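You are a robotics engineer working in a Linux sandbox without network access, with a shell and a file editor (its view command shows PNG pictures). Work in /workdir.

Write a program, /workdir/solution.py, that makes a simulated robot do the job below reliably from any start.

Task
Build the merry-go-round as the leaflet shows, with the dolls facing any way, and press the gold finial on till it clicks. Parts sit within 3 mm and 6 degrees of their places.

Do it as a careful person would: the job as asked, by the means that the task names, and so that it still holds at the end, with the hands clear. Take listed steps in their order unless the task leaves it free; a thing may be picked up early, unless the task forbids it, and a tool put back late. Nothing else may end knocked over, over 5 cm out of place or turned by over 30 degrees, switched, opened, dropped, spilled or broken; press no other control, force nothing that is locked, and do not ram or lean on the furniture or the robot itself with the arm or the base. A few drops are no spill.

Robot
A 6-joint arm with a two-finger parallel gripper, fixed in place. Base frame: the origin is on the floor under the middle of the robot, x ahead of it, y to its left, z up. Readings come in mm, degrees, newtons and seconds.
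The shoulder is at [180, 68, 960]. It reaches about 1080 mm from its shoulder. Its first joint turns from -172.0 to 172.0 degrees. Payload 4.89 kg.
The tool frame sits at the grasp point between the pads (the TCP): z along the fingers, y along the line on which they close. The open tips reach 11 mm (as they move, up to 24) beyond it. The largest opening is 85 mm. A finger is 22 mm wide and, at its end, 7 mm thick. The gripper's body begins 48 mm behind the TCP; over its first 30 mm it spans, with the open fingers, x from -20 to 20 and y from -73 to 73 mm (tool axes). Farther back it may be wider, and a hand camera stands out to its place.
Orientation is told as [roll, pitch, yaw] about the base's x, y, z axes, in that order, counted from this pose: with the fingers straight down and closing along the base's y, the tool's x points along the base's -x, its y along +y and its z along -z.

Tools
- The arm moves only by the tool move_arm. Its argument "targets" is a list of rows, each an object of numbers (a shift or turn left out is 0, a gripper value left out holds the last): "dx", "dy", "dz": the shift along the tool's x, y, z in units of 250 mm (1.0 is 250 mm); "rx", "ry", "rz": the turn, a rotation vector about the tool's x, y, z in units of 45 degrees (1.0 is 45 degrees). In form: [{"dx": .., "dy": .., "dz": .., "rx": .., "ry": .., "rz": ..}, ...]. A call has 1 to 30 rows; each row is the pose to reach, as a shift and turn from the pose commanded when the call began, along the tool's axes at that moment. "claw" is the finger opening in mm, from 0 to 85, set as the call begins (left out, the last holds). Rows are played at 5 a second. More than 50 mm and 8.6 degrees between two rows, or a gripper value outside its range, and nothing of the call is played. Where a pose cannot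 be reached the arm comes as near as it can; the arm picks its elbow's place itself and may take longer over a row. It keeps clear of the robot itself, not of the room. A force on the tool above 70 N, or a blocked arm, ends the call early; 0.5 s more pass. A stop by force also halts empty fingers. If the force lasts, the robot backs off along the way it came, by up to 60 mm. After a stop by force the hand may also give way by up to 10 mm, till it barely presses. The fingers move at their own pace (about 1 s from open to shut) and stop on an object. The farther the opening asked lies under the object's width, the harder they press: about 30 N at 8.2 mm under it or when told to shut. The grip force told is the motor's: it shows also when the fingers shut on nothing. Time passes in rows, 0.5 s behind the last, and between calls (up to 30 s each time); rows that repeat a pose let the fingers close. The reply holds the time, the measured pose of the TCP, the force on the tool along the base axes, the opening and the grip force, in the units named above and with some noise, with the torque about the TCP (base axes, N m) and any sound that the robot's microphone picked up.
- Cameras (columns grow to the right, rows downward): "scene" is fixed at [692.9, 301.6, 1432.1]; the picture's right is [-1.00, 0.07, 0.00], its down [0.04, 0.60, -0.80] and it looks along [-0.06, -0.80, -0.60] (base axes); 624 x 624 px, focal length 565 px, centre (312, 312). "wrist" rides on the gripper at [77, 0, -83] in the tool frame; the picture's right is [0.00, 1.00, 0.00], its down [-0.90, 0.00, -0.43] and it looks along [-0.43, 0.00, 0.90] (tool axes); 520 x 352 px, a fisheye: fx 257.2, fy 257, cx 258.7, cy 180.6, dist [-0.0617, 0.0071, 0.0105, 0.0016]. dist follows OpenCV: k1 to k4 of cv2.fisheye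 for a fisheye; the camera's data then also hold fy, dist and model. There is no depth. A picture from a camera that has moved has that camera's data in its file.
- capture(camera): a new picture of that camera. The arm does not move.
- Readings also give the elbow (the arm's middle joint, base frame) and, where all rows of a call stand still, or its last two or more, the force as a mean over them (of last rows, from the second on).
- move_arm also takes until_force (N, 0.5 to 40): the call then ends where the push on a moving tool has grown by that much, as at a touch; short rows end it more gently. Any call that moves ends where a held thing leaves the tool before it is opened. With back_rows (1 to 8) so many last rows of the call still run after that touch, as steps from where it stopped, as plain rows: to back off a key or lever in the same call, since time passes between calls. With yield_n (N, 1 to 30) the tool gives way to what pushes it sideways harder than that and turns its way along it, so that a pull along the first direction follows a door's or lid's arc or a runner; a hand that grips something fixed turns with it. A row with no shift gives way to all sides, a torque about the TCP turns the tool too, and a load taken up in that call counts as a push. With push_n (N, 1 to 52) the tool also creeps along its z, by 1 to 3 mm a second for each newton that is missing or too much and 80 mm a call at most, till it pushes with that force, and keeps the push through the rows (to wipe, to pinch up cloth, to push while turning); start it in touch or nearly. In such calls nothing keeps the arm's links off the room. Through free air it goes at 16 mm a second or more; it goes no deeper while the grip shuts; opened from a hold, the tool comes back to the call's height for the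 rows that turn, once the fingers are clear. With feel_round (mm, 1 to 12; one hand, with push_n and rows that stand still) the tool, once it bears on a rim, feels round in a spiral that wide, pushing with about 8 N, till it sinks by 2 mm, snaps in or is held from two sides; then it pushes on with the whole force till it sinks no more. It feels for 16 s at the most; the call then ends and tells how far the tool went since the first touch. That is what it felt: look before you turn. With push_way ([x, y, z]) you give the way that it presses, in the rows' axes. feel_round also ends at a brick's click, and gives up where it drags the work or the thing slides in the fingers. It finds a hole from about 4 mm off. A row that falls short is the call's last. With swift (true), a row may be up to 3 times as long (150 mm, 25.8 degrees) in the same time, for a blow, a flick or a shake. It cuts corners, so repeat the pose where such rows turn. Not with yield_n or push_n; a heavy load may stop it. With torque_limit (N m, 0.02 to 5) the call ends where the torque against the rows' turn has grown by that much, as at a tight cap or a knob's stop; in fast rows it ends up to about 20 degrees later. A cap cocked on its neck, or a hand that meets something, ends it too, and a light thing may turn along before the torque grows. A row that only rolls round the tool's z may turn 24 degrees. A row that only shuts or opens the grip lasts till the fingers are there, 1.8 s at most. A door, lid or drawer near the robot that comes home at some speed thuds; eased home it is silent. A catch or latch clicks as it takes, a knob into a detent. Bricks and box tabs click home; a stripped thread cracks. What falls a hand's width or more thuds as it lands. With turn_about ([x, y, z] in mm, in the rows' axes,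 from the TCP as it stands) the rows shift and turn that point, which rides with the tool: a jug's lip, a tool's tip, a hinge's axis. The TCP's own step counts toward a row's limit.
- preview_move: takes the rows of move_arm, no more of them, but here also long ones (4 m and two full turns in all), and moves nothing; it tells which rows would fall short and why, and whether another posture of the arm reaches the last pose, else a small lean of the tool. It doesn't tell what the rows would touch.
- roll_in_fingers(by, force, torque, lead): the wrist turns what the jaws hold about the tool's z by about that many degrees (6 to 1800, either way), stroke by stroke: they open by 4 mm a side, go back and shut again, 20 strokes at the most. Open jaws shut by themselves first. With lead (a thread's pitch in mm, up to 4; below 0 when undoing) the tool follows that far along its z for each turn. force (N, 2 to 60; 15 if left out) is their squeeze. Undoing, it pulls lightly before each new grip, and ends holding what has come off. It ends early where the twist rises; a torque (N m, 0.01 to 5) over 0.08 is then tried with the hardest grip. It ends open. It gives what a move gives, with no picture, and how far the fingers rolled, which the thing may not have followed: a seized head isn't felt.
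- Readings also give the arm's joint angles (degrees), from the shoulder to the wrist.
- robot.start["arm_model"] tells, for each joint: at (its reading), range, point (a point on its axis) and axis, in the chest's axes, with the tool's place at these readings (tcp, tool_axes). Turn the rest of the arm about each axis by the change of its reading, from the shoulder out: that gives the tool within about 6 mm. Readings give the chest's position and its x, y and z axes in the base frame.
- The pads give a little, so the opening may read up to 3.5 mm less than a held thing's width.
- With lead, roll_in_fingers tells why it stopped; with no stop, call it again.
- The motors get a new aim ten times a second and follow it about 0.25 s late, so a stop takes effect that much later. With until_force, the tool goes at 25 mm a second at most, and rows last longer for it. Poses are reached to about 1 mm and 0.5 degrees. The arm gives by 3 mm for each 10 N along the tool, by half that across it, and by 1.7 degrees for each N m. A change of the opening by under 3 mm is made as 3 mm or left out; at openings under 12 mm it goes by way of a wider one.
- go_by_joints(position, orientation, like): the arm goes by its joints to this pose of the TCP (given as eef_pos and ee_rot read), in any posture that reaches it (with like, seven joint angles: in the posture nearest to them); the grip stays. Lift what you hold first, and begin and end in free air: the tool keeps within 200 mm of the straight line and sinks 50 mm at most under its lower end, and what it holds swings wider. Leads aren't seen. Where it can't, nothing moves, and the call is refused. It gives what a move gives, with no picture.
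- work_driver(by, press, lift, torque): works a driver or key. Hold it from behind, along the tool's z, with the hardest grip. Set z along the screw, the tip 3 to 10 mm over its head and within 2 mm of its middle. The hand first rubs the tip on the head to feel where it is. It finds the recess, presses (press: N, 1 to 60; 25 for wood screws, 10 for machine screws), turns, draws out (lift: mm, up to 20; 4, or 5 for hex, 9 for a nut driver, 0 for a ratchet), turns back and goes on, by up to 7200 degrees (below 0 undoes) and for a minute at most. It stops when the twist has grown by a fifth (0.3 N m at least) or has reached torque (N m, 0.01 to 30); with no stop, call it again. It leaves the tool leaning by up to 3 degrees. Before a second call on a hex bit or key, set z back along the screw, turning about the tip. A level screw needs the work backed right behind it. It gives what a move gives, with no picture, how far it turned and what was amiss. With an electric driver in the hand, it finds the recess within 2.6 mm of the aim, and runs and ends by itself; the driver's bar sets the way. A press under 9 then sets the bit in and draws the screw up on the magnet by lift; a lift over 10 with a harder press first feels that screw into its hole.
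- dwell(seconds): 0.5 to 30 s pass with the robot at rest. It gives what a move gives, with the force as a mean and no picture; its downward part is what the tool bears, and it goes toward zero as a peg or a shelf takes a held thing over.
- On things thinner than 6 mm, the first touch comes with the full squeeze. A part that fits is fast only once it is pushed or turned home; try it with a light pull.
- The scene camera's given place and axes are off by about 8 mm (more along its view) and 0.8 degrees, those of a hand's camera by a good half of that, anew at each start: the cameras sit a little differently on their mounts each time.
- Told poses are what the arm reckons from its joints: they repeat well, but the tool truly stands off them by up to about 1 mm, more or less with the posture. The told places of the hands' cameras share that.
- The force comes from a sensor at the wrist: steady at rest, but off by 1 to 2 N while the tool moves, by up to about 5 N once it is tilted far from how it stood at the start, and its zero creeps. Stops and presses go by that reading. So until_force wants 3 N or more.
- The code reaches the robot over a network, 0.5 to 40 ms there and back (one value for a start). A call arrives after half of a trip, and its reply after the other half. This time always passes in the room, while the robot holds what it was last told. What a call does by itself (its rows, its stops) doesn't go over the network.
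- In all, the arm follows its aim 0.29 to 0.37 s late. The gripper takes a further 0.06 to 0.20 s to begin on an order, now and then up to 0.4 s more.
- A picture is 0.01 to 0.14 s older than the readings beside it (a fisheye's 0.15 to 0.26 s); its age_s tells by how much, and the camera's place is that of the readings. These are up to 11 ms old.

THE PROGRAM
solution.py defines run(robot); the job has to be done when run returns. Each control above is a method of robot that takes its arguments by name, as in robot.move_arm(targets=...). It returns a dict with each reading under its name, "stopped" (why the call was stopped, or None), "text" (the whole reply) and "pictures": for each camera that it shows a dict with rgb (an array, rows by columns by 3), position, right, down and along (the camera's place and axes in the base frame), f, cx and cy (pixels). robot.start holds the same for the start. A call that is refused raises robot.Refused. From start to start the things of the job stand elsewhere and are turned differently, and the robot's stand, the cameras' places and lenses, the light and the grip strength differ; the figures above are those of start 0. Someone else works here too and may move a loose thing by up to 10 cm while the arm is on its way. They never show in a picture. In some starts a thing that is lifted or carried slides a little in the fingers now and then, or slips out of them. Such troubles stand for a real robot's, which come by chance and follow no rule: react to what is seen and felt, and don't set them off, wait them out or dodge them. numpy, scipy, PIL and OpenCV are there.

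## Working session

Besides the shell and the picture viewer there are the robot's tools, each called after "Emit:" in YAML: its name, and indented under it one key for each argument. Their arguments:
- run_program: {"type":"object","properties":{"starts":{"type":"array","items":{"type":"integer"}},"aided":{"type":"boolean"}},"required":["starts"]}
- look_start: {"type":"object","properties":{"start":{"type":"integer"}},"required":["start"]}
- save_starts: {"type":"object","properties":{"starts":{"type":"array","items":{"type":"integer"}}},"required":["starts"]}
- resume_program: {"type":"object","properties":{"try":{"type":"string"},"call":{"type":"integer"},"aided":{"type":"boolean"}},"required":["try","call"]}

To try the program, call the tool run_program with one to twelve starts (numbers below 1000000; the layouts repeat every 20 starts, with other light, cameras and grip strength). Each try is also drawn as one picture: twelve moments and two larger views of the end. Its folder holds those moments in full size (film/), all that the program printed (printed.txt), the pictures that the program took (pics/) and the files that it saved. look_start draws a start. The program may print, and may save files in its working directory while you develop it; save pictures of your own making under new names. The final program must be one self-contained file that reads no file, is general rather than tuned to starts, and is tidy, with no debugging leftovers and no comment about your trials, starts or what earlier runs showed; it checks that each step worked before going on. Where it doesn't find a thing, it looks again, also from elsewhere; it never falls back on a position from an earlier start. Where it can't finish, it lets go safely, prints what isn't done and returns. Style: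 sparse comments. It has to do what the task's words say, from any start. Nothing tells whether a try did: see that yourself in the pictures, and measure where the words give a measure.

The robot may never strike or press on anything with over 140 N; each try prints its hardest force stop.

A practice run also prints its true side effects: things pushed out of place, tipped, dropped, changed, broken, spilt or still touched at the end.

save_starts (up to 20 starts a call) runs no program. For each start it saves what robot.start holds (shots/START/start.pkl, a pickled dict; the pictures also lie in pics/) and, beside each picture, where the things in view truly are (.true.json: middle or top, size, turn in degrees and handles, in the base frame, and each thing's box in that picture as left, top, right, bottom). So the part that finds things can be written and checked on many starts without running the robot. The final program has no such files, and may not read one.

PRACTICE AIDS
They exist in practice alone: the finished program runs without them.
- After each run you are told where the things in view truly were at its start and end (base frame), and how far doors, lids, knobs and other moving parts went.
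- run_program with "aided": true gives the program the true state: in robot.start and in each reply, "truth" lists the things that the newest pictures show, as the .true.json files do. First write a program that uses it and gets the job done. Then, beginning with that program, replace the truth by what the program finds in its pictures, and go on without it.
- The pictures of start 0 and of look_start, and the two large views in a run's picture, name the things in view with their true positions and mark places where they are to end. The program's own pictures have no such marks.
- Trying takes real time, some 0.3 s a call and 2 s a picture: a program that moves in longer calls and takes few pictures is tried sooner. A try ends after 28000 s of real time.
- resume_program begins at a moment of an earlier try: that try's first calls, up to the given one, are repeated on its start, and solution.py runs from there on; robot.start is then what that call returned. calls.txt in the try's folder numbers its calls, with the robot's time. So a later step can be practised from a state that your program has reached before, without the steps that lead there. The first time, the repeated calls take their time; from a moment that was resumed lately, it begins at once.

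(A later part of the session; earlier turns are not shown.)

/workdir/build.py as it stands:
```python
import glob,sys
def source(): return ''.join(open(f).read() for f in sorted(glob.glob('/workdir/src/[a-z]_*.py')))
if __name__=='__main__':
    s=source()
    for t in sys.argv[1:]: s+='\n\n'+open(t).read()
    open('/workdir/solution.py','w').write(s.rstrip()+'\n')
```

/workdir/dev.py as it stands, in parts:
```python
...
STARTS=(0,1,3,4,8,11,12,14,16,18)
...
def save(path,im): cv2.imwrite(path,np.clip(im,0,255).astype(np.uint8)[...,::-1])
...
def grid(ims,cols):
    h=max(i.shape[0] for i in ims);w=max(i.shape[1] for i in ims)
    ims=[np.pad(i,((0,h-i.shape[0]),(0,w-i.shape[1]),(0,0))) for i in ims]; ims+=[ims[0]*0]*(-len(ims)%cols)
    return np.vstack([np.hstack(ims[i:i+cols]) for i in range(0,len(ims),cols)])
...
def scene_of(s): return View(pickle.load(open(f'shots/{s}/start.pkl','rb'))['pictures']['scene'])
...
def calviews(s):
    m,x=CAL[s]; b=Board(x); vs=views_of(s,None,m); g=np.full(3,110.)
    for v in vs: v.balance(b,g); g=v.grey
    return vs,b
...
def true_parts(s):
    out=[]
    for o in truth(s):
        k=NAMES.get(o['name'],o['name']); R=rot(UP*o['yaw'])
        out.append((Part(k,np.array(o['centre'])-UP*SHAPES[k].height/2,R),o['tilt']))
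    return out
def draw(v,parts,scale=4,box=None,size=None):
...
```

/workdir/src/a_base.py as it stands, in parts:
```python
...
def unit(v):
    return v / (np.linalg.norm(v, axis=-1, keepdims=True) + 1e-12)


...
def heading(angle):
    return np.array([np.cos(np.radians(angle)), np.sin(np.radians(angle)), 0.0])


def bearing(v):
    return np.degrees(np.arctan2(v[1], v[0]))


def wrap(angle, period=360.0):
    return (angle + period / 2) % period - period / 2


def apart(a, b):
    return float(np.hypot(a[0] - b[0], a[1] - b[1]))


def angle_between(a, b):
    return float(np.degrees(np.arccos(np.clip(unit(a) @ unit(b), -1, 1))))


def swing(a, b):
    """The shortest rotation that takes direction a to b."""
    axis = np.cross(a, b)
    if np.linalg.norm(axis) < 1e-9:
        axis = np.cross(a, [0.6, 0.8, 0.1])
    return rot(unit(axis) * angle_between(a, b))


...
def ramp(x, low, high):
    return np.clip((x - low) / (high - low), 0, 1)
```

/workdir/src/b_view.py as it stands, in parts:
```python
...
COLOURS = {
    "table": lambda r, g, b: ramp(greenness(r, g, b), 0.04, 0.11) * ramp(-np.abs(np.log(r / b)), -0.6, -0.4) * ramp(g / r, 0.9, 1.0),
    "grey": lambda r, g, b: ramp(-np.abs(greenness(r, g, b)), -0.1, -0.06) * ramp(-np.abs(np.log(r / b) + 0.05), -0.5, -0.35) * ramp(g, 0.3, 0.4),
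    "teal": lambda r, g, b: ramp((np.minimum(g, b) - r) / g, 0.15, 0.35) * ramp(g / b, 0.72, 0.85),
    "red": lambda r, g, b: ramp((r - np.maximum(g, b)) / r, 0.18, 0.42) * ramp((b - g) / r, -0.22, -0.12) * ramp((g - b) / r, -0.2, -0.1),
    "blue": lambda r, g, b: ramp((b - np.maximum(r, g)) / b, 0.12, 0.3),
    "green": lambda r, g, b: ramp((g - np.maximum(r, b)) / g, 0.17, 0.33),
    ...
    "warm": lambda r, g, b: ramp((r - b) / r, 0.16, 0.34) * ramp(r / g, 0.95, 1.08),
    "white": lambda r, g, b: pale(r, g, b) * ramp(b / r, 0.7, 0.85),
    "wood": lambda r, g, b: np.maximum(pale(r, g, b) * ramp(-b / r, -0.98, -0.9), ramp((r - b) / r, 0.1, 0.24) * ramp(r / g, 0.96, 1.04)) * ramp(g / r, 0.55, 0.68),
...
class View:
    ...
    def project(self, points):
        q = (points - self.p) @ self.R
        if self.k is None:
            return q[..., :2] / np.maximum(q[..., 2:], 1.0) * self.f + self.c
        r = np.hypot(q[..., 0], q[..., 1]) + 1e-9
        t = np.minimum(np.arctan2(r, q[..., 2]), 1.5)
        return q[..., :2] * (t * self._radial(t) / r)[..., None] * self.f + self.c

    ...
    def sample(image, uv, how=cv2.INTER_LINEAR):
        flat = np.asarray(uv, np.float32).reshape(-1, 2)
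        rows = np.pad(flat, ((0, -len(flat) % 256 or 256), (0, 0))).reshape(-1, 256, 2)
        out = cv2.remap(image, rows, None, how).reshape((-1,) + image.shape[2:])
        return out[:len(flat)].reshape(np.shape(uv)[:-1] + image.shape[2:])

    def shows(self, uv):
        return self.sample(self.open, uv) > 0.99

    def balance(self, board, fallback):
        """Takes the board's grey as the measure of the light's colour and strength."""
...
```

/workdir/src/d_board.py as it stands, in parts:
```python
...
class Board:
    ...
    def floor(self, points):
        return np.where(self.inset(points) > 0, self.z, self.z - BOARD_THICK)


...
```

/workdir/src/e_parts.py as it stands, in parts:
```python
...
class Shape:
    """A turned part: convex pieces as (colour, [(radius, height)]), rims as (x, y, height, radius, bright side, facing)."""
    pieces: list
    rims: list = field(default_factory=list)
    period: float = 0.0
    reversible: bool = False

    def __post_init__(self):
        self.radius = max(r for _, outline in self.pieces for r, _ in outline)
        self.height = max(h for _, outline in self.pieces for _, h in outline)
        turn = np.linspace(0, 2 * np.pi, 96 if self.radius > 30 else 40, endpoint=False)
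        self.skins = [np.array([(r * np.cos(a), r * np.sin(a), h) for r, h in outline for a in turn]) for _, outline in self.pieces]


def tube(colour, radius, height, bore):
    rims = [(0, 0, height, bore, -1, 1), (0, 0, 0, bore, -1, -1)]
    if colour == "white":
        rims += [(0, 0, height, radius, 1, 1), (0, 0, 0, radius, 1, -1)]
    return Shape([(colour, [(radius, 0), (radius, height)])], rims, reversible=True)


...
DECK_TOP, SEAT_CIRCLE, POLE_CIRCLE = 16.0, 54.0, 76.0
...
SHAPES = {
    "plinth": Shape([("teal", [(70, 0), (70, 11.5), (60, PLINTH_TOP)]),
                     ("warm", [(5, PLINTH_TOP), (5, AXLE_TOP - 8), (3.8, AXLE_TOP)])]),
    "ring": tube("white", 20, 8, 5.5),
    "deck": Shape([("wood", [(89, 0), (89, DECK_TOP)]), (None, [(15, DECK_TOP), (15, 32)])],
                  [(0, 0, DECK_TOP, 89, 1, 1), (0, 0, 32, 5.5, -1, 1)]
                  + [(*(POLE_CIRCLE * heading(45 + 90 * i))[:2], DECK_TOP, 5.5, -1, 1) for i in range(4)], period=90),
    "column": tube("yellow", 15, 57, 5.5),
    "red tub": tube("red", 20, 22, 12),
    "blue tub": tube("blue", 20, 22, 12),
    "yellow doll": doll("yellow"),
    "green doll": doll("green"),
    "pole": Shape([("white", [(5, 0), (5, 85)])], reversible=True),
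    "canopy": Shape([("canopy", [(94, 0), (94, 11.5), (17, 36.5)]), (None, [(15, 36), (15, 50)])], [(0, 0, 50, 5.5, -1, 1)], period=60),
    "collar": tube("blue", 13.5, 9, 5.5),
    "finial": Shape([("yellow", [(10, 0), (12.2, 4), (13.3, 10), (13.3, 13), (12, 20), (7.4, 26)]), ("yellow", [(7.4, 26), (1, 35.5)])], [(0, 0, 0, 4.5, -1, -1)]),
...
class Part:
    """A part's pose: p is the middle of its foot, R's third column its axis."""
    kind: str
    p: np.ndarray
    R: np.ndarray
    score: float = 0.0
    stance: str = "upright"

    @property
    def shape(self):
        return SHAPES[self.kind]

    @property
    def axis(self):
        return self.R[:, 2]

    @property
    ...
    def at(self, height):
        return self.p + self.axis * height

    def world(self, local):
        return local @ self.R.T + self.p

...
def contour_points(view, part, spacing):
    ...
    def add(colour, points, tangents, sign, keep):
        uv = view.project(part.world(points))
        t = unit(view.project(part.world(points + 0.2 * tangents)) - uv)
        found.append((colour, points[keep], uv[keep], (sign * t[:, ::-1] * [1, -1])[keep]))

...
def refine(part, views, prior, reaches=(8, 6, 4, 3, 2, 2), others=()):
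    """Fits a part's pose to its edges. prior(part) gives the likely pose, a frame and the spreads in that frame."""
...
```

View /workdir/v/a.png

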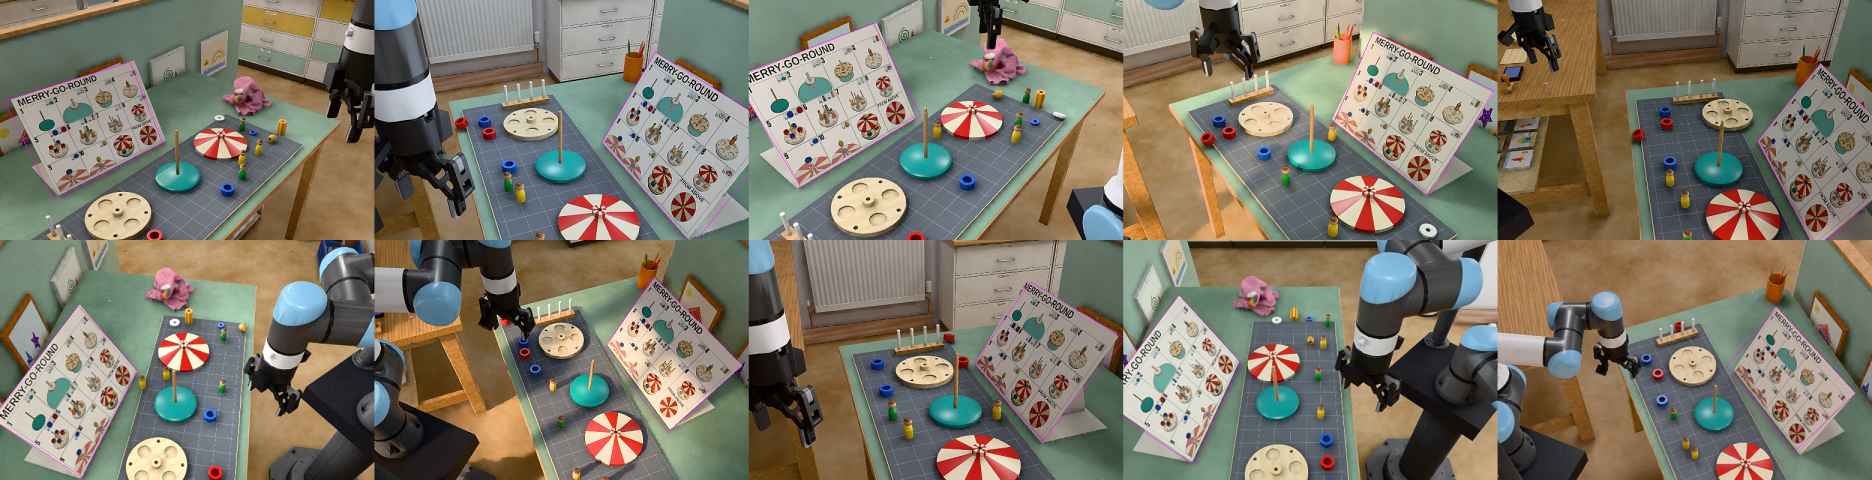

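```bash
cd /workdir
python3 - <<'E'
s=open('src/e_parts.py').read()
s=s.replace('''    """A turned part: convex pieces as (colour, [(radius, height)]), rims as (x, y, height, radius, bright side, facing)."""
    pieces: list
    rims: list = field(default_factory=list)
    period: float = 0.0
''','''    """A turned part: convex pieces as (colour, [(radius, height)]), rims as (x, y, height, radius, bright side, facing).

    A pattern that repeats every period degrees has marks: (colour, sign, radius, height, angle, width in degrees).
    """
    pieces: list
    rims: list = field(default_factory=list)
    period: float = 0.0
    marks: tuple = ()
''')
s=s.replace("for i in range(4)], period=90),","for i in range(4)],\n                  90, (\"light\", -1, POLE_CIRCLE, DECK_TOP, 45, 8)),")
s=s.replace("[(0, 0, 50, 5.5, -1, 1)], period=60),","[(0, 0, 50, 5.5, -1, 1)],\n                    60, (\"red\", 1, 65, 21, 15, 30)),")
s=s.replace('''    stance: str = "upright"
''','''    stance: str = "upright"
    sunk: float = 0.0
''')
s=s.replace('''        uv = view.project(part.world(points))
        t = unit''','''        keep &= points[:, 2] >= part.sunk - 0.01
        uv = view.project(part.world(points))
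        t = unit''')
s=s.replace('''        self.skins =''','''        self.colour = self.pieces[0][0]
        self.skins =''')
s=s.rstrip()+'''


def read_turn(part, views):
    """Turns a patterned part about its axis to where its marks are."""
    colour, sign, radius, height, angle, width = part.shape.marks
    angles = np.arange(0, 360, 0.5)
    points = part.world(np.array([radius * heading(a) + height * UP for a in angles]))
    profile, weight = votes(views, colour, points)
    fold = (-1, int(2 * part.shape.period))
    profile = (profile * weight).reshape(fold).sum(0) / (weight.reshape(fold).sum(0) + 1e-9)
    profile = ndi.gaussian_filter1d(ndi.uniform_filter1d(sign * profile, 2 * width, mode="wrap"), 3, mode="wrap")
    return replace(part, R=part.R @ rot(UP * wrap(angles[profile.argmax()] - angle, part.shape.period)))


def votes(views, colour, points):
    """The mean of a colour over the views that show the points, and how well they are shown."""
    total, weights = 0.0, 0.0
    for view in views:
        uv = view.project(points)
        weight = view.shows(uv) / (1 + (np.linalg.norm(points - view.p, axis=-1) / 400) ** 4)
        total, weights = total + weight * view.sample(view.colour(colour), uv), weights + weight
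    return total / (weights + 1e-6), weights
'''
open('src/e_parts.py','w').write(s)
s=open('src/b_view.py').read()
s=s.replace('''    "white": lambda''','''    "paper": pale,
    "white": lambda''')
open('src/b_view.py','w').write(s)
E
cat > src/f_room.py <<'E'


# ---------------------------------------------------------------- the things round the parts

LEAFLET = np.array([427.0, 306.0])


def leaflet_points(board, x, flat):
    axes = board.axes @ rot(UP * x[2]) @ rot([-x[3], 0, 0])
    return board.world([x[0], x[1], -BOARD_THICK]) + flat[..., :1] * axes[:, 0] + flat[..., 1:] * axes[:, 2]


def find_leaflet(views, board):
    """The leaflet's place along and behind the board, its turn and its tilt."""
    width, height = LEAFLET
    edge = np.array([(a * width, h, 0, s) for h, s in ((0, -1), (height, 1)) for a in np.linspace(-0.47, 0.47, 24)]
                    + [(s * width / 2, a * height, s, 0) for s in (-1, 1) for a in np.linspace(0.04, 0.96, 18)])

    def misfit(x, margin):
        offsets = np.array([0.3, 0.65, 1.0, -0.3, -0.65, -1.0])[:, None, None] * margin
        points, total = leaflet_points(board, x, edge[:, :2] + offsets * edge[:, 2:]), 0.0
        for view in views:
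            uv = view.project(points)
            paper = view.sample(view.colour("paper"), uv)
            total += ((paper[:3] - paper[3:]) * view.shows(uv).all(0)).mean()
        return total

    guesses = [(u, v, yaw, 33) for u in range(-200, 201, 40) for v in range(190, 320, 30) for yaw in range(-24, 25, 12)]
    x = np.array(min(guesses, key=lambda guess: misfit(guess, 35)), float)
    for margin in (24, 10):
        start = x + np.vstack([np.zeros(4), np.diag([4, 4, 1, 1]) * margin / 8])
        x = minimize(misfit, x, (margin,), method="Nelder-Mead", options=dict(initial_simplex=start, xatol=0.5, fatol=1e-3)).x
    return x, -misfit(x, 10)


def leaflet_posts(board, x):
    flat = np.stack(np.meshgrid(np.linspace(-0.5, 0.5, 22), np.linspace(0.03, 1, 15)), -1).reshape(-1, 2) * LEAFLET
    points = leaflet_points(board, x - [0, 0, 0, 3], flat)
    back = leaflet_points(board, x + [0, 0, 0, 12], flat[-22:])
    back[:, 2] = points[-1, 2]
    return np.array([(px, py, 15.0, pz) for px, py, pz in np.vstack([points, back])])


def cloth_posts(views, board):
    u, v = np.meshgrid(np.arange(-760.0, 761, 20), np.arange(-300.0, 421, 20))
    points = board.world(np.stack([u, v, 0 * u + 15], -1))
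    pink, weight = votes(views, "pink", points)
    patch = ndi.binary_opening((pink > 0.4) & (weight > 0.2) & (board.inset(points) < 0), np.ones((2, 2)))
    depth = ndi.distance_transform_edt(patch)[patch]
    return np.c_[points[patch][:, :2], np.full(len(depth), 22.0), board.z + np.minimum(35 + 30 * depth, 100)]


def posts_of(part):
    """Upright cylinders (x, y, radius, top) that cover a part."""
    posts = []
    tilt = np.hypot(*part.axis[:2])
    for _, outline in part.shape.pieces:
        radii, heights = np.array(outline, float).T
        levels = np.linspace(heights[0], heights[-1], 2 + int(np.ptp(radii) / 6 + np.ptp(heights) * tilt / 6))
        for low, high in zip(levels, levels[1:]):
            radius = np.interp(np.linspace(low, high, 4), heights, radii).max()
            top = max(part.at(low)[2], part.at(high)[2]) + radius * tilt
            posts.append((*part.at((low + high) / 2)[:2], np.hypot(radius, tilt * (high - low) / 2), top))
    return np.array(posts)


def rack_posts(poles):
    """The bar that a row of poles stands in."""
    feet = np.array([pole.p for pole in poles])
    middle = feet.mean(0)
    along = np.linalg.svd(feet - middle)[2][0]
    half = np.abs((feet - middle) @ along).max() + 12
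    return np.array([(*(middle + s * along)[:2], 18.0, middle[2] + RACK_HEIGHT) for s in np.linspace(-half, half, 13)])


RACK_HEIGHT = 18.0
E
cat > src/g_find.py <<'E'


# ---------------------------------------------------------------- finding parts

KIT = {"plinth": 1, "canopy": 1, "deck": 1, "red tub": 2, "blue tub": 2, "column": 1, "green doll": 2,
       "yellow doll": 2, "finial": 1, "collar": 1, "ring": 1, "pole": 4}
CONVINCING = 0.36


class Ground:
    """What a part can rest on: the table, the board and the flat tops of the big parts."""

    def __init__(self, board, parts=()):
        self.board = board
        self.tops = [(part.p, part.shape.radius, part.at(part.shape.pieces[0][1][-1][1])[2])
                     for part in parts if part.kind in ("plinth", "deck")]

    def level(self, points):
        z = self.board.floor(points)
        for centre, radius, top in self.tops:
            z = np.where(np.linalg.norm(points[..., :2] - centre[:2], axis=-1) < radius, np.maximum(z, top), z)
        return z

    def settle(self, part):
        skin = part.world(np.vstack(part.shape.skins))
        return replace(part, p=part.p + UP * (self.level(skin) - skin[:, 2]).max())

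    def prior(self, part):
        """The pose in which a part of this stance would rest here."""
        middle, size = part.middle, max(part.shape.radius, part.shape.height / 2)
        uneven = np.ptp(self.level(middle + size * np.array([heading(a) for a in range(0, 360, 45)]))) > 1
        if part.stance == "lying":
            axis, slack = unit(part.axis * [1, 1, 0]), 10.0 if uneven or part.kind == "finial" else 2.0
            frame, spread = np.array([axis, np.cross(UP, axis), UP]).T, (10, 10, 1.5, 1, slack, 25)
        elif part.stance == "leaning":
            axis, frame, spread = self.leaning_axis(middle, part.shape.radius), np.eye(3), (10, 10, 1.5, 4, 4, 10)
        else:
            axis, frame, spread = UP, np.eye(3), (10, 10, 0.6, 0.6, 0.6, 10)
        R = swing(part.axis, axis) @ part.R
        likely = replace(part, p=middle - axis * part.shape.height / 2, R=R)
        if part.stance == "upright":
            return replace(likely, p=np.r_[likely.p[:2], self.level(likely.p * [1, 1, 0])]), frame, np.array(spread)
        height = self.settle(part).middle[2] - middle[2]
        return replace(likely, p=likely.p + UP * height), frame, np.array(spread)

    def leaning_axis(self, middle, radius):
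        local = self.board.local(middle)[:2]
        beyond = np.abs(local) - BOARD_HALF
        side = beyond.argmax()
        tilt = np.arctan2(BOARD_THICK, max(beyond[side] - 3, 0) + 0.93 * radius)
        return UP * np.cos(tilt) + self.board.axes[:, side] * np.sign(local[side]) * np.sin(tilt)


def guesses_at(kind, spot, lying, ground):
    shape = SHAPES[kind]

    def guess(axis, stance):
        return ground.settle(Part(kind, spot - axis * shape.height / 2, swing(UP, axis), stance=stance))

    if lying:
        return [guess(heading(a), "lying") for a in np.arange(0, 180 if shape.reversible else 360, 20 if kind == "pole" else 30)]
    inset = ground.board.inset(spot)
    found = []
    if not -shape.radius + 4 < inset < -4:
        found.append(Part(kind, np.r_[spot[:2], ground.level(spot)], np.eye(3)))
    if -shape.radius - 8 < inset < 4:
        found.append(guess(ground.leaning_axis(spot, shape.radius), "leaning"))
    return found


def spots_of(kind, lying, views, ground, cells, free, count):
    """The places where the views agree best on a part's colour."""
    shape = SHAPES[kind]
    body = shape.pieces[0][1][-1][1]
    heights = [shape.radius] if lying else [0.8 * body] if body < 30 else np.array([0.3, 0.6, 0.95]) * body
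    colour = "red" if kind == "canopy" else shape.colour
    cells = cells * [1, 1, 0] + ground.level(cells)[..., None] * UP
    layers = [votes(views, colour, cells + UP * height) for height in heights]
    share = np.float32(np.mean([mean * ramp(weight, 0.05, 0.3) for mean, weight in layers], axis=0))
    step = np.linalg.norm((cells[0, 1] - cells[0, 0])[:2])
    span = np.arange(-int(shape.radius / step) - 3, int(shape.radius / step) + 4) * step
    distance = np.hypot(span, span[:, None])
    disc = ramp(distance, shape.radius + step / 2, shape.radius - step / 2)
    border = (1 - disc) * (distance <= span[-1])
    match = cv2.filter2D(share, -1, np.float32(disc / disc.sum() - (0.15 if lying else 0.5) * border / border.sum()))
    if lying:
        match = ndi.gaussian_filter(match, shape.height / 6 / step)
    match *= free
    peaks = np.argwhere((match == ndi.maximum_filter(match, 2 * int(max(shape.radius, 12) / step) + 1)) & (match > 0.1))
    return [cells[i, j] for i, j in sorted(peaks, key=lambda at: -match[tuple(at)])[:count]]


def fit_loose(part, views, ground, others, reaches=(8, 6, 4, 3, 2)):
    if part.shape.radius > 30:
        part = refine(part, views, ground.prior, (20, 14, 8), others)
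    if part.shape.marks:
        part = read_turn(part, views)
    return refine(part, views, ground.prior, reaches, others)


def showing(views, point, count=4):
    seen = [view for view in views if view.shows(view.project(point[None]))[0]]
    return sorted(seen, key=lambda view: np.linalg.norm(view.p - point))[:count]


def overlap(a, b):
    """Whether two parts claim the same room."""
    if min(a.shape.radius, b.shape.radius) < 30 < max(a.shape.radius, b.shape.radius):
        big, small = (a, b) if a.shape.radius > 30 else (b, a)
        return big.kind == "canopy" and apart(big.p, small.middle) < big.shape.radius + 3
    lines = [np.array([part.at(h) for h in np.linspace(0.15, 0.85, 7) * part.shape.height]) for part in (a, b)]
    return np.linalg.norm(lines[0][:, None] - lines[1], axis=-1).min() < 0.75 * (a.shape.radius + b.shape.radius)


def find_parts(wanted, views, board, known, blocked, centre=None, reach=160.0):
    """Finds up to wanted[kind] parts beside the known ones, on the whole table or round a centre."""
    half = BOARD_HALF + 130 if centre is None else np.array([reach, reach])
    u, v = np.meshgrid(np.arange(-half[0], half[0], 3.0), np.arange(-half[1], half[1], 3.0))
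    cells = np.stack([u, v, 0 * u], -1) @ board.axes.T + (board.centre if centre is None else centre)
    found = []
    for group in (("plinth", "canopy", "deck"), ("red tub", "blue tub", "collar", "green doll"), ("column", "yellow doll", "finial"), ("ring", "pole")):
        others = list(known) + found
        ground = Ground(board, others if group[0] != "plinth" else ())
        free = np.ones(u.shape, bool)
        for x, y, radius, _ in np.vstack([blocked] + [posts_of(part) for part in others if part.kind not in ("plinth", "deck")]):
            free &= (cells[..., 0] - x) ** 2 + (cells[..., 1] - y) ** 2 > radius ** 2
        fits = []
        for kind in (kind for kind in group if wanted.get(kind)):
            for lying in (False, True)[:1 if SHAPES[kind].radius > 1.2 * SHAPES[kind].height else 2]:
                for spot in spots_of(kind, lying, views, ground, cells, free, wanted[kind] + 4):
                    if not any(fit.score > 0.62 and apart(fit.middle, spot) < fit.shape.radius for fit in fits if fit.kind == kind):
                        near = showing(views, spot + 10 * UP)
                        rough = [refine(guess, near[:2], ground.prior, (9, 5), others) for guess in guesses_at(kind, spot, lying, ground)]
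                        fits += [fit_loose(guess, near, ground, others) for guess in sorted(rough, key=lambda fit: -fit.score)[:2]]
        for fit in sorted(fits, key=lambda fit: -fit.score):
            missing = wanted[fit.kind] > sum(part.kind == fit.kind for part in found)
            if missing and fit.score > CONVINCING and not any(overlap(fit, part) for part in list(known) + found):
                found.append(fit)
    return found
E
cat > t_find.py <<'E'
exec(open('dev.py').read())
import sys
for s in map(int,sys.argv[1:]):
    vs,b=calviews(s); vs=vs[:6]; sc=scene_of(s); sc.balance(b,np.full(3,110.))
    t=time.time(); x,sc_=find_leaflet(vs+[sc],b); L=leaflet_posts(b,x); C=cloth_posts(vs,b); t1=time.time()
    F=find_parts(KIT,vs,b,[],np.vstack([L,C]))
    T=true_parts(s); o=[]
    for f in F:
        c=[(apart(f.middle,p.middle),p,tl) for p,tl in T if p.kind==f.kind]
        e=min(c,key=lambda c:c[0]) if c else None
        o.append(f"{f.kind[:8]}:{f.score:.2f}"+('' if f.stance=='upright' else f" {f.stance[:4]}{angle_between(f.axis,UP):.0f}")+(f" e{e[0]:.1f}"+(f"/t{e[2]}" if e[2]>2 else '')+(f" y{wrap(bearing(f.R[:,0])-bearing(e[1].R[:,0]),f.shape.period):.1f}" if f.shape.period else '') if e else ''))
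    print(s,x.round(),round(sc_,2),len(C),f'{t1-t:.1f}s {time.time()-t1:.1f}s',len(F),'MISSING',[k for k in KIT if sum(f.kind==k for f in F)<KIT[k]]); print('   ',' | '.join(o))
E
(python3 t_find.py 0 1 3 4 8 > /tmp/o1 & python3 t_find.py 11 12 14 16 18 > /tmp/o2; wait; cat /tmp/o1 /tmp/o2)
```

```text
0 [-71. 250.  -5.  26.] 1.17 66 0.9s 12.2s 19 MISSING []
    deck:0.81 e0.6 y-0.4 | canopy:0.79 e1.9 y-2.2 | plinth:0.69 | red tub:0.84 e0.8 | blue tub:0.84 e0.3 | red tub:0.81 e0.8 | green do:0.79 e1.1 | blue tub:0.76 e0.4 | green do:0.74 e1.1 | collar:0.69 | yellow d:0.79 e0.9 | yellow d:0.68 e0.9 | column:0.63 lean1 e0.3 | finial:0.59 | ring:0.78 e2.1 | pole:0.63 e1.9 | pole:0.59 e2.4 | pole:0.58 e2.5 | pole:0.57 e0.9
1 [129. 223.   3.  25.] 1.35 58 0.4s 10.3s 19 MISSING []
    deck:0.86 e0.7 y0.7 | canopy:0.82 e1.0 y-1.0 | plinth:0.69 | blue tub:0.86 e1.4 | green do:0.85 e1.7 | red tub:0.85 e1.6 | red tub:0.84 lean16 e1.5/t17 | blue tub:0.77 e1.4 | collar:0.75 lean43 | green do:0.70 e0.6 | yellow d:0.84 e0.8 | column:0.84 e1.1 | yellow d:0.82 e0.8 | finial:0.57 | ring:0.78 e1.5 | pole:0.63 lyin91 e608.7 | pole:0.59 e1.4 | pole:0.57 e1.5 | pole:0.55 e2.0
3 [-73. 227.  -5.  34.] 1.15 63 0.4s 11.0s 19 MISSING []
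    deck:0.90 e0.7 y-0.3 | canopy:0.88 e0.8 y-5.0 | plinth:0.80 | blue tub:0.89 e1.0 | red tub:0.89 e1.0 | red tub:0.88 e0.7 | blue tub:0.85 e0.3 | green do:0.84 lean1 e1.1 | collar:0.78 | green do:0.75 e0.5 | yellow d:0.83 e0.3 | yellow d:0.81 e0.6 | column:0.63 e0.6 | finial:0.58 | ring:0.81 lean25 e1.4/t25 | pole:0.64 e1.2 | pole:0.61 lyin90 e614.3 | pole:0.60 e0.4 | pole:0.59 e0.2
4 [ 86. 215.  -1.  30.] 1.32 61 0.7s 18.6s 18 MISSING ['yellow doll']
    canopy:0.86 e0.7 y-4.7 | deck:0.81 e0.8 y-0.4 | plinth:0.78 | blue tub:0.87 e0.3 | red tub:0.86 lean21 e0.6/t21 | red tub:0.85 e0.8 | blue tub:0.85 e0.8 | green do:0.75 e1.2 | green do:0.75 e1.1 | collar:0.73 | yellow d:0.79 e1.5 | finial:0.61 | column:0.47 lean20 e8.8/t90 | ring:0.78 e1.0 | pole:0.58 e0.9 | pole:0.57 e0.4 | pole:0.53 e0.3 | pole:0.51 e1.0
8 [ 95. 209.   1.  29.] 1.41 58 0.9s 20.4s 19 MISSING []
    deck:0.88 e2.0 y-0.4 | canopy:0.86 e2.4 y-1.0 | plinth:0.68 | red tub:0.91 lean23 e1.9/t23 | red tub:0.84 e1.9 | collar:0.82 | blue tub:0.81 e1.7 | blue tub:0.81 e1.5 | green do:0.80 e2.1 | green do:0.71 e1.1 | column:0.90 e2.1 | yellow d:0.86 e1.3 | yellow d:0.86 e1.3 | finial:0.54 | ring:0.81 e2.5 | pole:0.65 e2.6 | pole:0.64 e1.4 | pole:0.63 e2.3 | pole:0.63 e2.3
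11 [-92. 230.  -8.  29.] 0.84 69 0.5s 10.5s 19 MISSING []
    deck:0.90 e0.7 y0.2 | canopy:0.88 e0.5 y-0.4 | plinth:0.75 | red tub:0.89 e0.4 | blue tub:0.88 e0.3 | red tub:0.86 e0.1 | blue tub:0.82 e0.8 | collar:0.81 | green do:0.81 e0.6 | green do:0.74 e0.9 | column:0.91 e0.7 | yellow d:0.80 e0.5 | yellow d:0.59 e0.8 | finial:0.57 | ring:0.80 e0.2 | pole:0.67 e0.5 | pole:0.62 lyin85 e619.9 | pole:0.61 e0.6 | pole:0.60 e1.2
12 [ 21. 223.   6.  31.] 1.05 67 0.5s 12.1s 17 MISSING ['blue tub', 'column']
    canopy:0.89 e0.8 y0.7 | deck:0.89 e1.0 y0.1 | plinth:0.83 | red tub:0.87 e0.7 | red tub:0.87 lean20 e1.4/t19 | green do:0.81 e1.2 | collar:0.78 | green do:0.74 e0.5 | blue tub:0.47 e1.0 | yellow d:0.74 e0.9 | yellow d:0.70 e1.2 | finial:0.54 | ring:0.84 e0.7 | pole:0.70 e0.6 | pole:0.70 e1.0 | pole:0.69 e0.6 | pole:0.64 e0.6
14 [-30. 202.   2.  31.] 0.95 70 0.5s 10.5s 19 MISSING []
    deck:0.90 e1.0 y0.0 | canopy:0.82 e1.3 y-2.7 | plinth:0.74 | blue tub:0.89 e1.2 | red tub:0.86 e0.9 | blue tub:0.86 e0.9 | green do:0.79 e0.6 | green do:0.75 e0.7 | collar:0.70 | red tub:0.65 lean18 e0.6/t18 | yellow d:0.87 e0.5 | column:0.80 lyin90 e0.6/t90 | yellow d:0.71 e2.0 | finial:0.54 | ring:0.79 e1.0 | pole:0.60 e1.7 | pole:0.57 e0.5 | pole:0.57 e0.9 | pole:0.53 lyin90 e34.8
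16 [ -4. 247. -12.  28.] 1.3 65 0.5s 14.3s 19 MISSING []
    deck:0.90 e0.5 y-0.2 | canopy:0.85 e0.6 y-1.2 | plinth:0.77 | blue tub:0.91 e0.7 | blue tub:0.87 e0.5 | red tub:0.85 e0.4 | collar:0.82 lean9 | green do:0.79 e1.4 | green do:0.75 e0.4 | red tub:0.73 lean20 e0.3/t19 | yellow d:0.84 e0.6 | yellow d:0.84 e0.8 | column:0.80 lyin86 e2.8/t90 | finial:0.67 | ring:0.79 lean3 e1.8 | pole:0.70 e0.4 | pole:0.69 e1.1 | pole:0.66 e1.0 | pole:0.64 e0.8
18 [ 48. 228.   8.  39.] 0.99 64 0.9s 19.9s 19 MISSING []
    canopy:0.88 e0.6 y-2.1 | deck:0.87 e0.6 y-0.0 | plinth:0.75 | blue tub:0.88 e0.4 | red tub:0.86 e0.6 | blue tub:0.84 e0.9 | green do:0.82 e0.5 | green do:0.81 e0.6 | collar:0.76 | red tub:0.61 lean21 e1.6/t24 | column:0.88 e1.3 | yellow d:0.85 e0.7 | yellow d:0.77 e0.7 | finial:0.58 | ring:0.80 e0.4 | pole:0.65 e1.1 | pole:0.61 e0.5 | pole:0.57 e0.4 | pole:0.49 lyin81 e119.9
```

```bash
cd /workdir && python3 - <<'E'
s=open('src/e_parts.py').read()
s=s.replace('''ndi.gaussian_filter1d(ndi.uniform_filter1d(sign * profile, 2 * width, mode="wrap"), 3, mode="wrap")''','''ndi.gaussian_filter1d(sign * profile, 0.8 * width, mode="wrap")''')
open('src/e_parts.py','w').write(s)
E
cat > /tmp/a.py <<'E'
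exec(open('dev.py').read())
ims=[]
def cells_at(c,b):
    u,v=np.meshgrid(np.arange(-60,60,3.),np.arange(-60,60,3.)); return np.stack([u,v,0*u],-1)@b.axes.T+c
for s,k,c in ((0,'finial',(319,-691)),(4,'column',None),(4,'yellow doll',1),(12,'column',None),(12,'blue tub',0),(12,'blue tub',1)):
    vs,b=calviews(s); vs=vs[:6]; g=Ground(b)
    if not isinstance(c,tuple): c=[p for p,t in true_parts(s) if p.kind==k][c or 0].middle[:2]
    c=np.r_[c,748]; cells=cells_at(c,b); print(s,k,b.local(c))
    best=[]
    for ly in (False,True):
        for spot in spots_of(k,ly,vs,g,cells,np.ones(cells.shape[:2]),2):
            near=showing(vs,spot+10*UP)
            r=[refine(q,near[:2],g.prior,(9,5)) for q in guesses_at(k,spot,ly,g)]
            f=[fit_loose(q,near,g,[]) for q in sorted(r,key=lambda f:-f.score)[:2]]; best+=f
            print('  ',ly,(spot-c).round(),[round(float(q.score),2) for q in r],[round(float(q.score),2) for q in f])
    f=max(best,key=lambda f:f.score) if best else Part(k,c,np.eye(3))
    n=showing(vs,c); ims+=[draw(v,[f],size=200) for v in (n*4)[:4]]
save('v/a.png',grid(ims,8))
E
python3 /tmp/a.py
```

```text
0 finial [377.05 -74.63   0.  ]
   False [-36. -44.  -8.] [0.32] [0.52]
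   False [4. 4. 0.] [0.62] [0.57]
   True [2. 2. 0.] [0.4, 0.42, 0.46, 0.34, 0.37, 0.26, 0.49, 0.76, 0.33, 0.11, 0.4, 0.35] [0.69, 0.69]
   True [-36. -44.  -8.] [0.34, 0.41, 0.39, 0.33, 0.24, 0.29, 0.38, 0.26, 0.23, 0.33, 0.31, 0.21] [0.44, 0.48]
4 column [465.81  10.6    0.  ]
   False [15. 28. -8.] [0.27] [0.52]
   True [11. 15. -8.] [0.1, 0.15, 0.46, 0.15, 0.11, 0.11] [0.75, 0.75]
4 yellow doll [261.35 -76.12   0.  ]
   False [0. 0. 0.] [0.8] [0.79]
   True [0. 0. 0.] [0.14, 0.25, 0.16, 0.11, 0.17, 0.13, 0.09, 0.25, 0.19, 0.12, 0.15, 0.08] [0.24, 0.2]
12 column [ 467.9  -147.04    0.  ]
   False [ 8. -4. -8.] [0.28] [0.17]
   True [ -2. -11.  -8.] [0.27, 0.39, 0.3, 0.09, 0.05, 0.11] [0.69, 0.7]
   True [15.  6. -8.] [0.11, 0.45, 0.34, 0.12, 0.04, 0.1] [0.69, 0.7]
12 blue tub [-300.04 -110.86    0.  ]
   False [4. 4. 0.] [0.43] [0.48]
   True [-2. -2.  0.] [0.15, 0.1, 0.09, 0.11, 0.14, 0.11] [0.13, 0.19]
12 blue tub [-149.43 -111.45    0.  ]
   False [ 2. -6.  0.] [0.32] [0.32]
   False [83.  2.  0.] [0.08] [0.08]
   True [0. 0. 0.] [0.01, 0.14, 0.12, 0.07, 0.0, 0.01] [0.11, 0.1]
```

View /workdir/v/a.png

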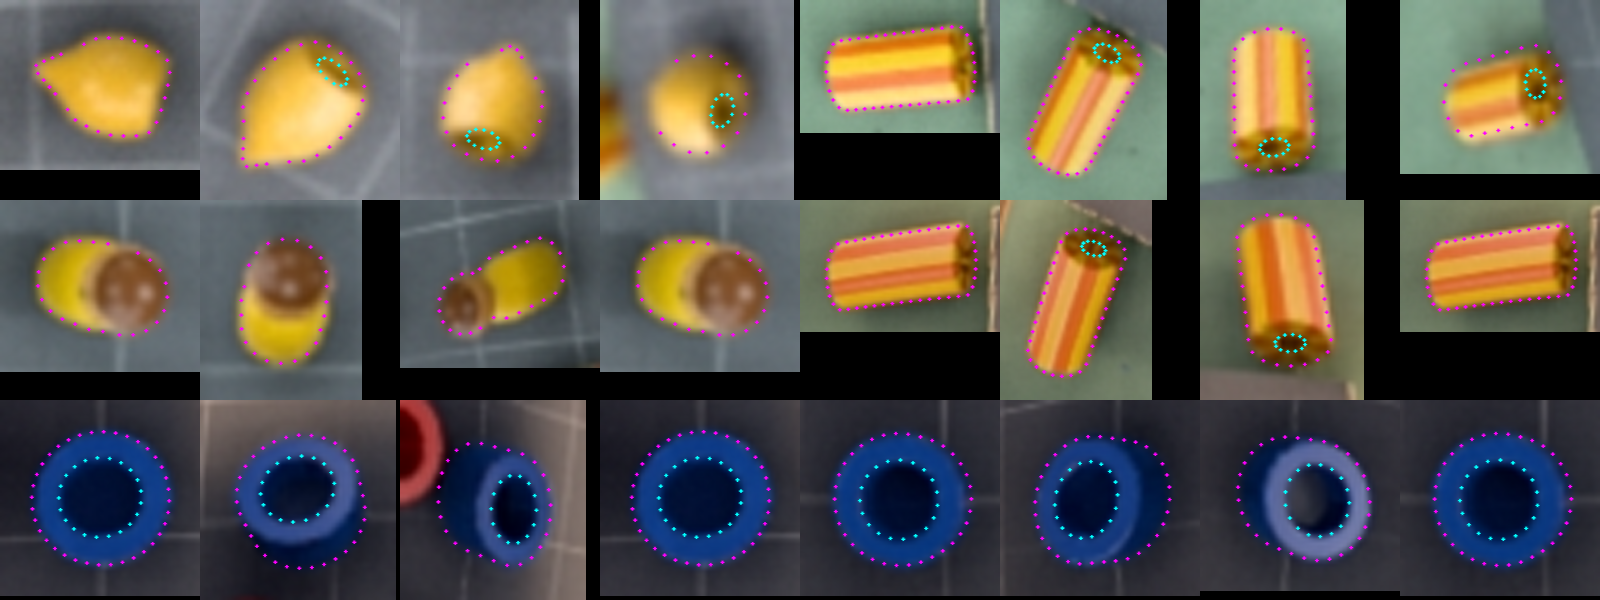

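```bash
cd /workdir && python3 - <<'E'
s=open('src/b_view.py').read()
s=s.replace('''"blue": lambda r, g, b: ramp((b - np.maximum(r, g)) / b, 0.12, 0.3),''','''"blue": lambda r, g, b: np.interp((b - np.maximum(r, g)) / b, (0.12, 0.28, 0.55), (0, 0.55, 1.25)),''')
s=s.replace('''    "paper": pale,''','''    "striped": lambda r, g, b: 0.6 * COLOURS["warm"](r, g, b) + 0.6 * ramp((r - b) / r, 0.4, 0.62) * ramp((g - b) / r, 0.05, 0.16),
    "paper": pale,''')
open('src/b_view.py','w').write(s)
s=open('src/e_parts.py').read()
s=s.replace('tube("yellow", 15','tube("striped", 15')
open('src/e_parts.py','w').write(s)
s=open('src/g_find.py').read()
s=s.replace('''found.append(Part(kind, np.r_[spot[:2], ground.level(spot)], np.eye(3)))''','''found.append(Part(kind, np.r_[spot[:2], ground.level(spot)], np.eye(3), sunk=RACK_HEIGHT * (kind == "pole")))''')
s=s.replace('''free, count):''','''free):''')
s=s.replace('''    return [cells[i, j] for i, j in sorted(peaks, key=lambda at: -match[tuple(at)])[:count]]''','''    return [(match[i, j], cells[i, j], lying) for i, j in peaks]''')
old=s[s.index("            for lying in (False, True)"):s.index("        for fit in sorted(fits")]
new='''            stances = (False,) if SHAPES[kind].radius > 1.2 * SHAPES[kind].height else (False, True)
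            spots = [spot for lying in stances for spot in spots_of(kind, lying, views, ground, cells, free)]
            tries = 0
            for _, spot, lying in sorted(spots, key=lambda entry: -entry[0]):
                sure = [fit for fit in fits if fit.score > CERTAIN]
                if tries > 9 + wanted[kind] or sum(fit.kind == kind for fit in sure) >= wanted[kind]:
                    break
                if not any(apart(fit.middle, spot) < max(fit.shape.radius + 5, 14) for fit in sure):
                    near, tries = showing(views, spot + 10 * UP), tries + 1
                    rough = [refine(guess, near[:2], ground.prior, (9, 5), others) for guess in guesses_at(kind, spot, lying, ground)]
                    rough = sorted(rough, key=lambda fit: -fit.score)[:2]
                    fine = [fit_loose(guess, near, ground, others) for guess in rough]
                    fits += sorted(fine, key=lambda fit: -fit.score)[:1]
'''
s=s.replace(old,new).replace("CONVINCING = 0.36","CONVINCING, CERTAIN = 0.4, 0.7")
open('src/g_find.py','w').write(s)
s=open('t_find.py').read()
s=s.replace("    T=true_parts(s)","    pickle.dump([(f.kind,f.p,f.R,f.score,f.stance) for f in F],open(f'/tmp/found{s}.pkl','wb'))\n    T=true_parts(s)")
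s=s.replace("        o.append(","        if f.score<.66 or f.stance!='upright' or f.shape.period or (e and e[0]>3): o.append(")
open('t_find.py','w').write(s)
E
(python3 t_find.py 0 1 3 4 8 > /tmp/o1 & python3 t_find.py 11 12 14 16 18 > /tmp/o2; wait; cat /tmp/o1 /tmp/o2)
cat > /tmp/a.py <<'E'
exec(open('dev.py').read())
ims=[]
for s in STARTS:
    vs,b=calviews(s); vs=vs[:6]
    for f in pickle.load(open(f'/tmp/found{s}.pkl','rb')):
        f=Part(*f)
        if (f.kind=='pole' and f.stance=='lying') or (f.kind=='finial' and f.stance!='lying'): print(s,f.kind,b.local(f.middle)); ims+=[draw(v,[f],size=200) for v in (showing(vs,f.middle)*4)[:4]]
if ims: save('v/a.png',grid(ims,8))
E
python3 /tmp/a.py
```

```text
0 [-71. 250.  -5.  26.] 1.17 66 1.0s 15.5s 19 MISSING []
    deck:0.81 e0.6 y-0.4 | canopy:0.79 e1.9 y-4.7 | column:0.77 lean1 e0.6 | finial:0.69 lyin96 | pole:0.70 e3.1
1 [129. 223.   3.  25.] 1.35 58 0.8s 15.6s 19 MISSING []
    deck:0.86 e0.7 y0.7 | canopy:0.82 e1.0 y-0.8 | red tub:0.84 lean16 e1.5/t17 | collar:0.79 lean43 | finial:0.85 lyin89 | column:0.85 lyin1 e1.1
3 [-73. 227.  -5.  34.] 1.15 63 0.7s 11.1s 19 MISSING []
    deck:0.90 e0.7 y-0.3 | canopy:0.88 e0.8 y-5.9 | green do:0.84 lean1 e1.1 | column:0.87 lean0 e0.5 | finial:0.84 lyin83 | ring:0.81 lean25 e1.4/t25
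4 [ 86. 215.  -1.  30.] 1.32 61 0.8s 12.2s 18 MISSING ['yellow doll']
    canopy:0.87 e0.6 y-4.7 | deck:0.81 e0.8 y-0.4 | red tub:0.86 lean21 e0.6/t21 | column:0.77 lyin88 e0.6/t90 | finial:0.61 | pole:0.65 e0.3
8 [ 95. 209.   1.  29.] 1.41 58 0.5s 9.7s 17 MISSING ['column', 'yellow doll']
    deck:0.88 e2.0 y-0.4 | canopy:0.86 e2.4 y-1.0 | red tub:0.91 lean23 e1.9/t23 | finial:0.54
11 [-92. 230.  -8.  29.] 0.84 69 0.9s 12.8s 19 MISSING []
    deck:0.90 e0.7 y0.2 | canopy:0.88 e0.5 y-0.4 | yellow d:0.59 e0.8 | finial:0.57
12 [ 21. 223.   6.  31.] 1.05 67 0.8s 14.5s 19 MISSING []
    canopy:0.89 e0.8 y0.4 | deck:0.89 e1.0 y0.1 | red tub:0.87 lean20 e1.4/t19 | column:0.82 lyin88 e1.4/t90 | finial:0.79 lyin90
14 [-30. 202.   2.  31.] 0.95 70 0.8s 14.9s 18 MISSING ['finial']
    deck:0.90 e1.0 y0.0 | canopy:0.83 e1.3 y-2.4 | red tub:0.65 lean18 e0.6/t18 | column:0.79 lyin90 e0.6/t90 | pole:0.64 e0.7
16 [ -4. 247. -12.  28.] 1.3 65 0.8s 11.6s 19 MISSING []
    deck:0.90 e0.5 y-0.2 | canopy:0.85 e0.5 y-1.9 | red tub:0.73 lean20 e0.3/t19 | column:0.81 lyin87 e3.1/t90 | finial:0.79 lyin96 | ring:0.79 lean3 e1.8
18 [ 48. 228.   8.  39.] 0.99 64 0.9s 11.3s 19 MISSING []
    canopy:0.88 e0.6 y-2.1 | deck:0.87 e0.6 y-0.0 | red tub:0.61 lean21 e1.6/t24 | finial:0.58
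4 finial [367.82 -71.08  18.25]
8 finial [330.46  37.93  18.21]
11 finial [ 391.18 -154.24   18.08]
18 finial [ 400.39 -133.91   18.63]
```

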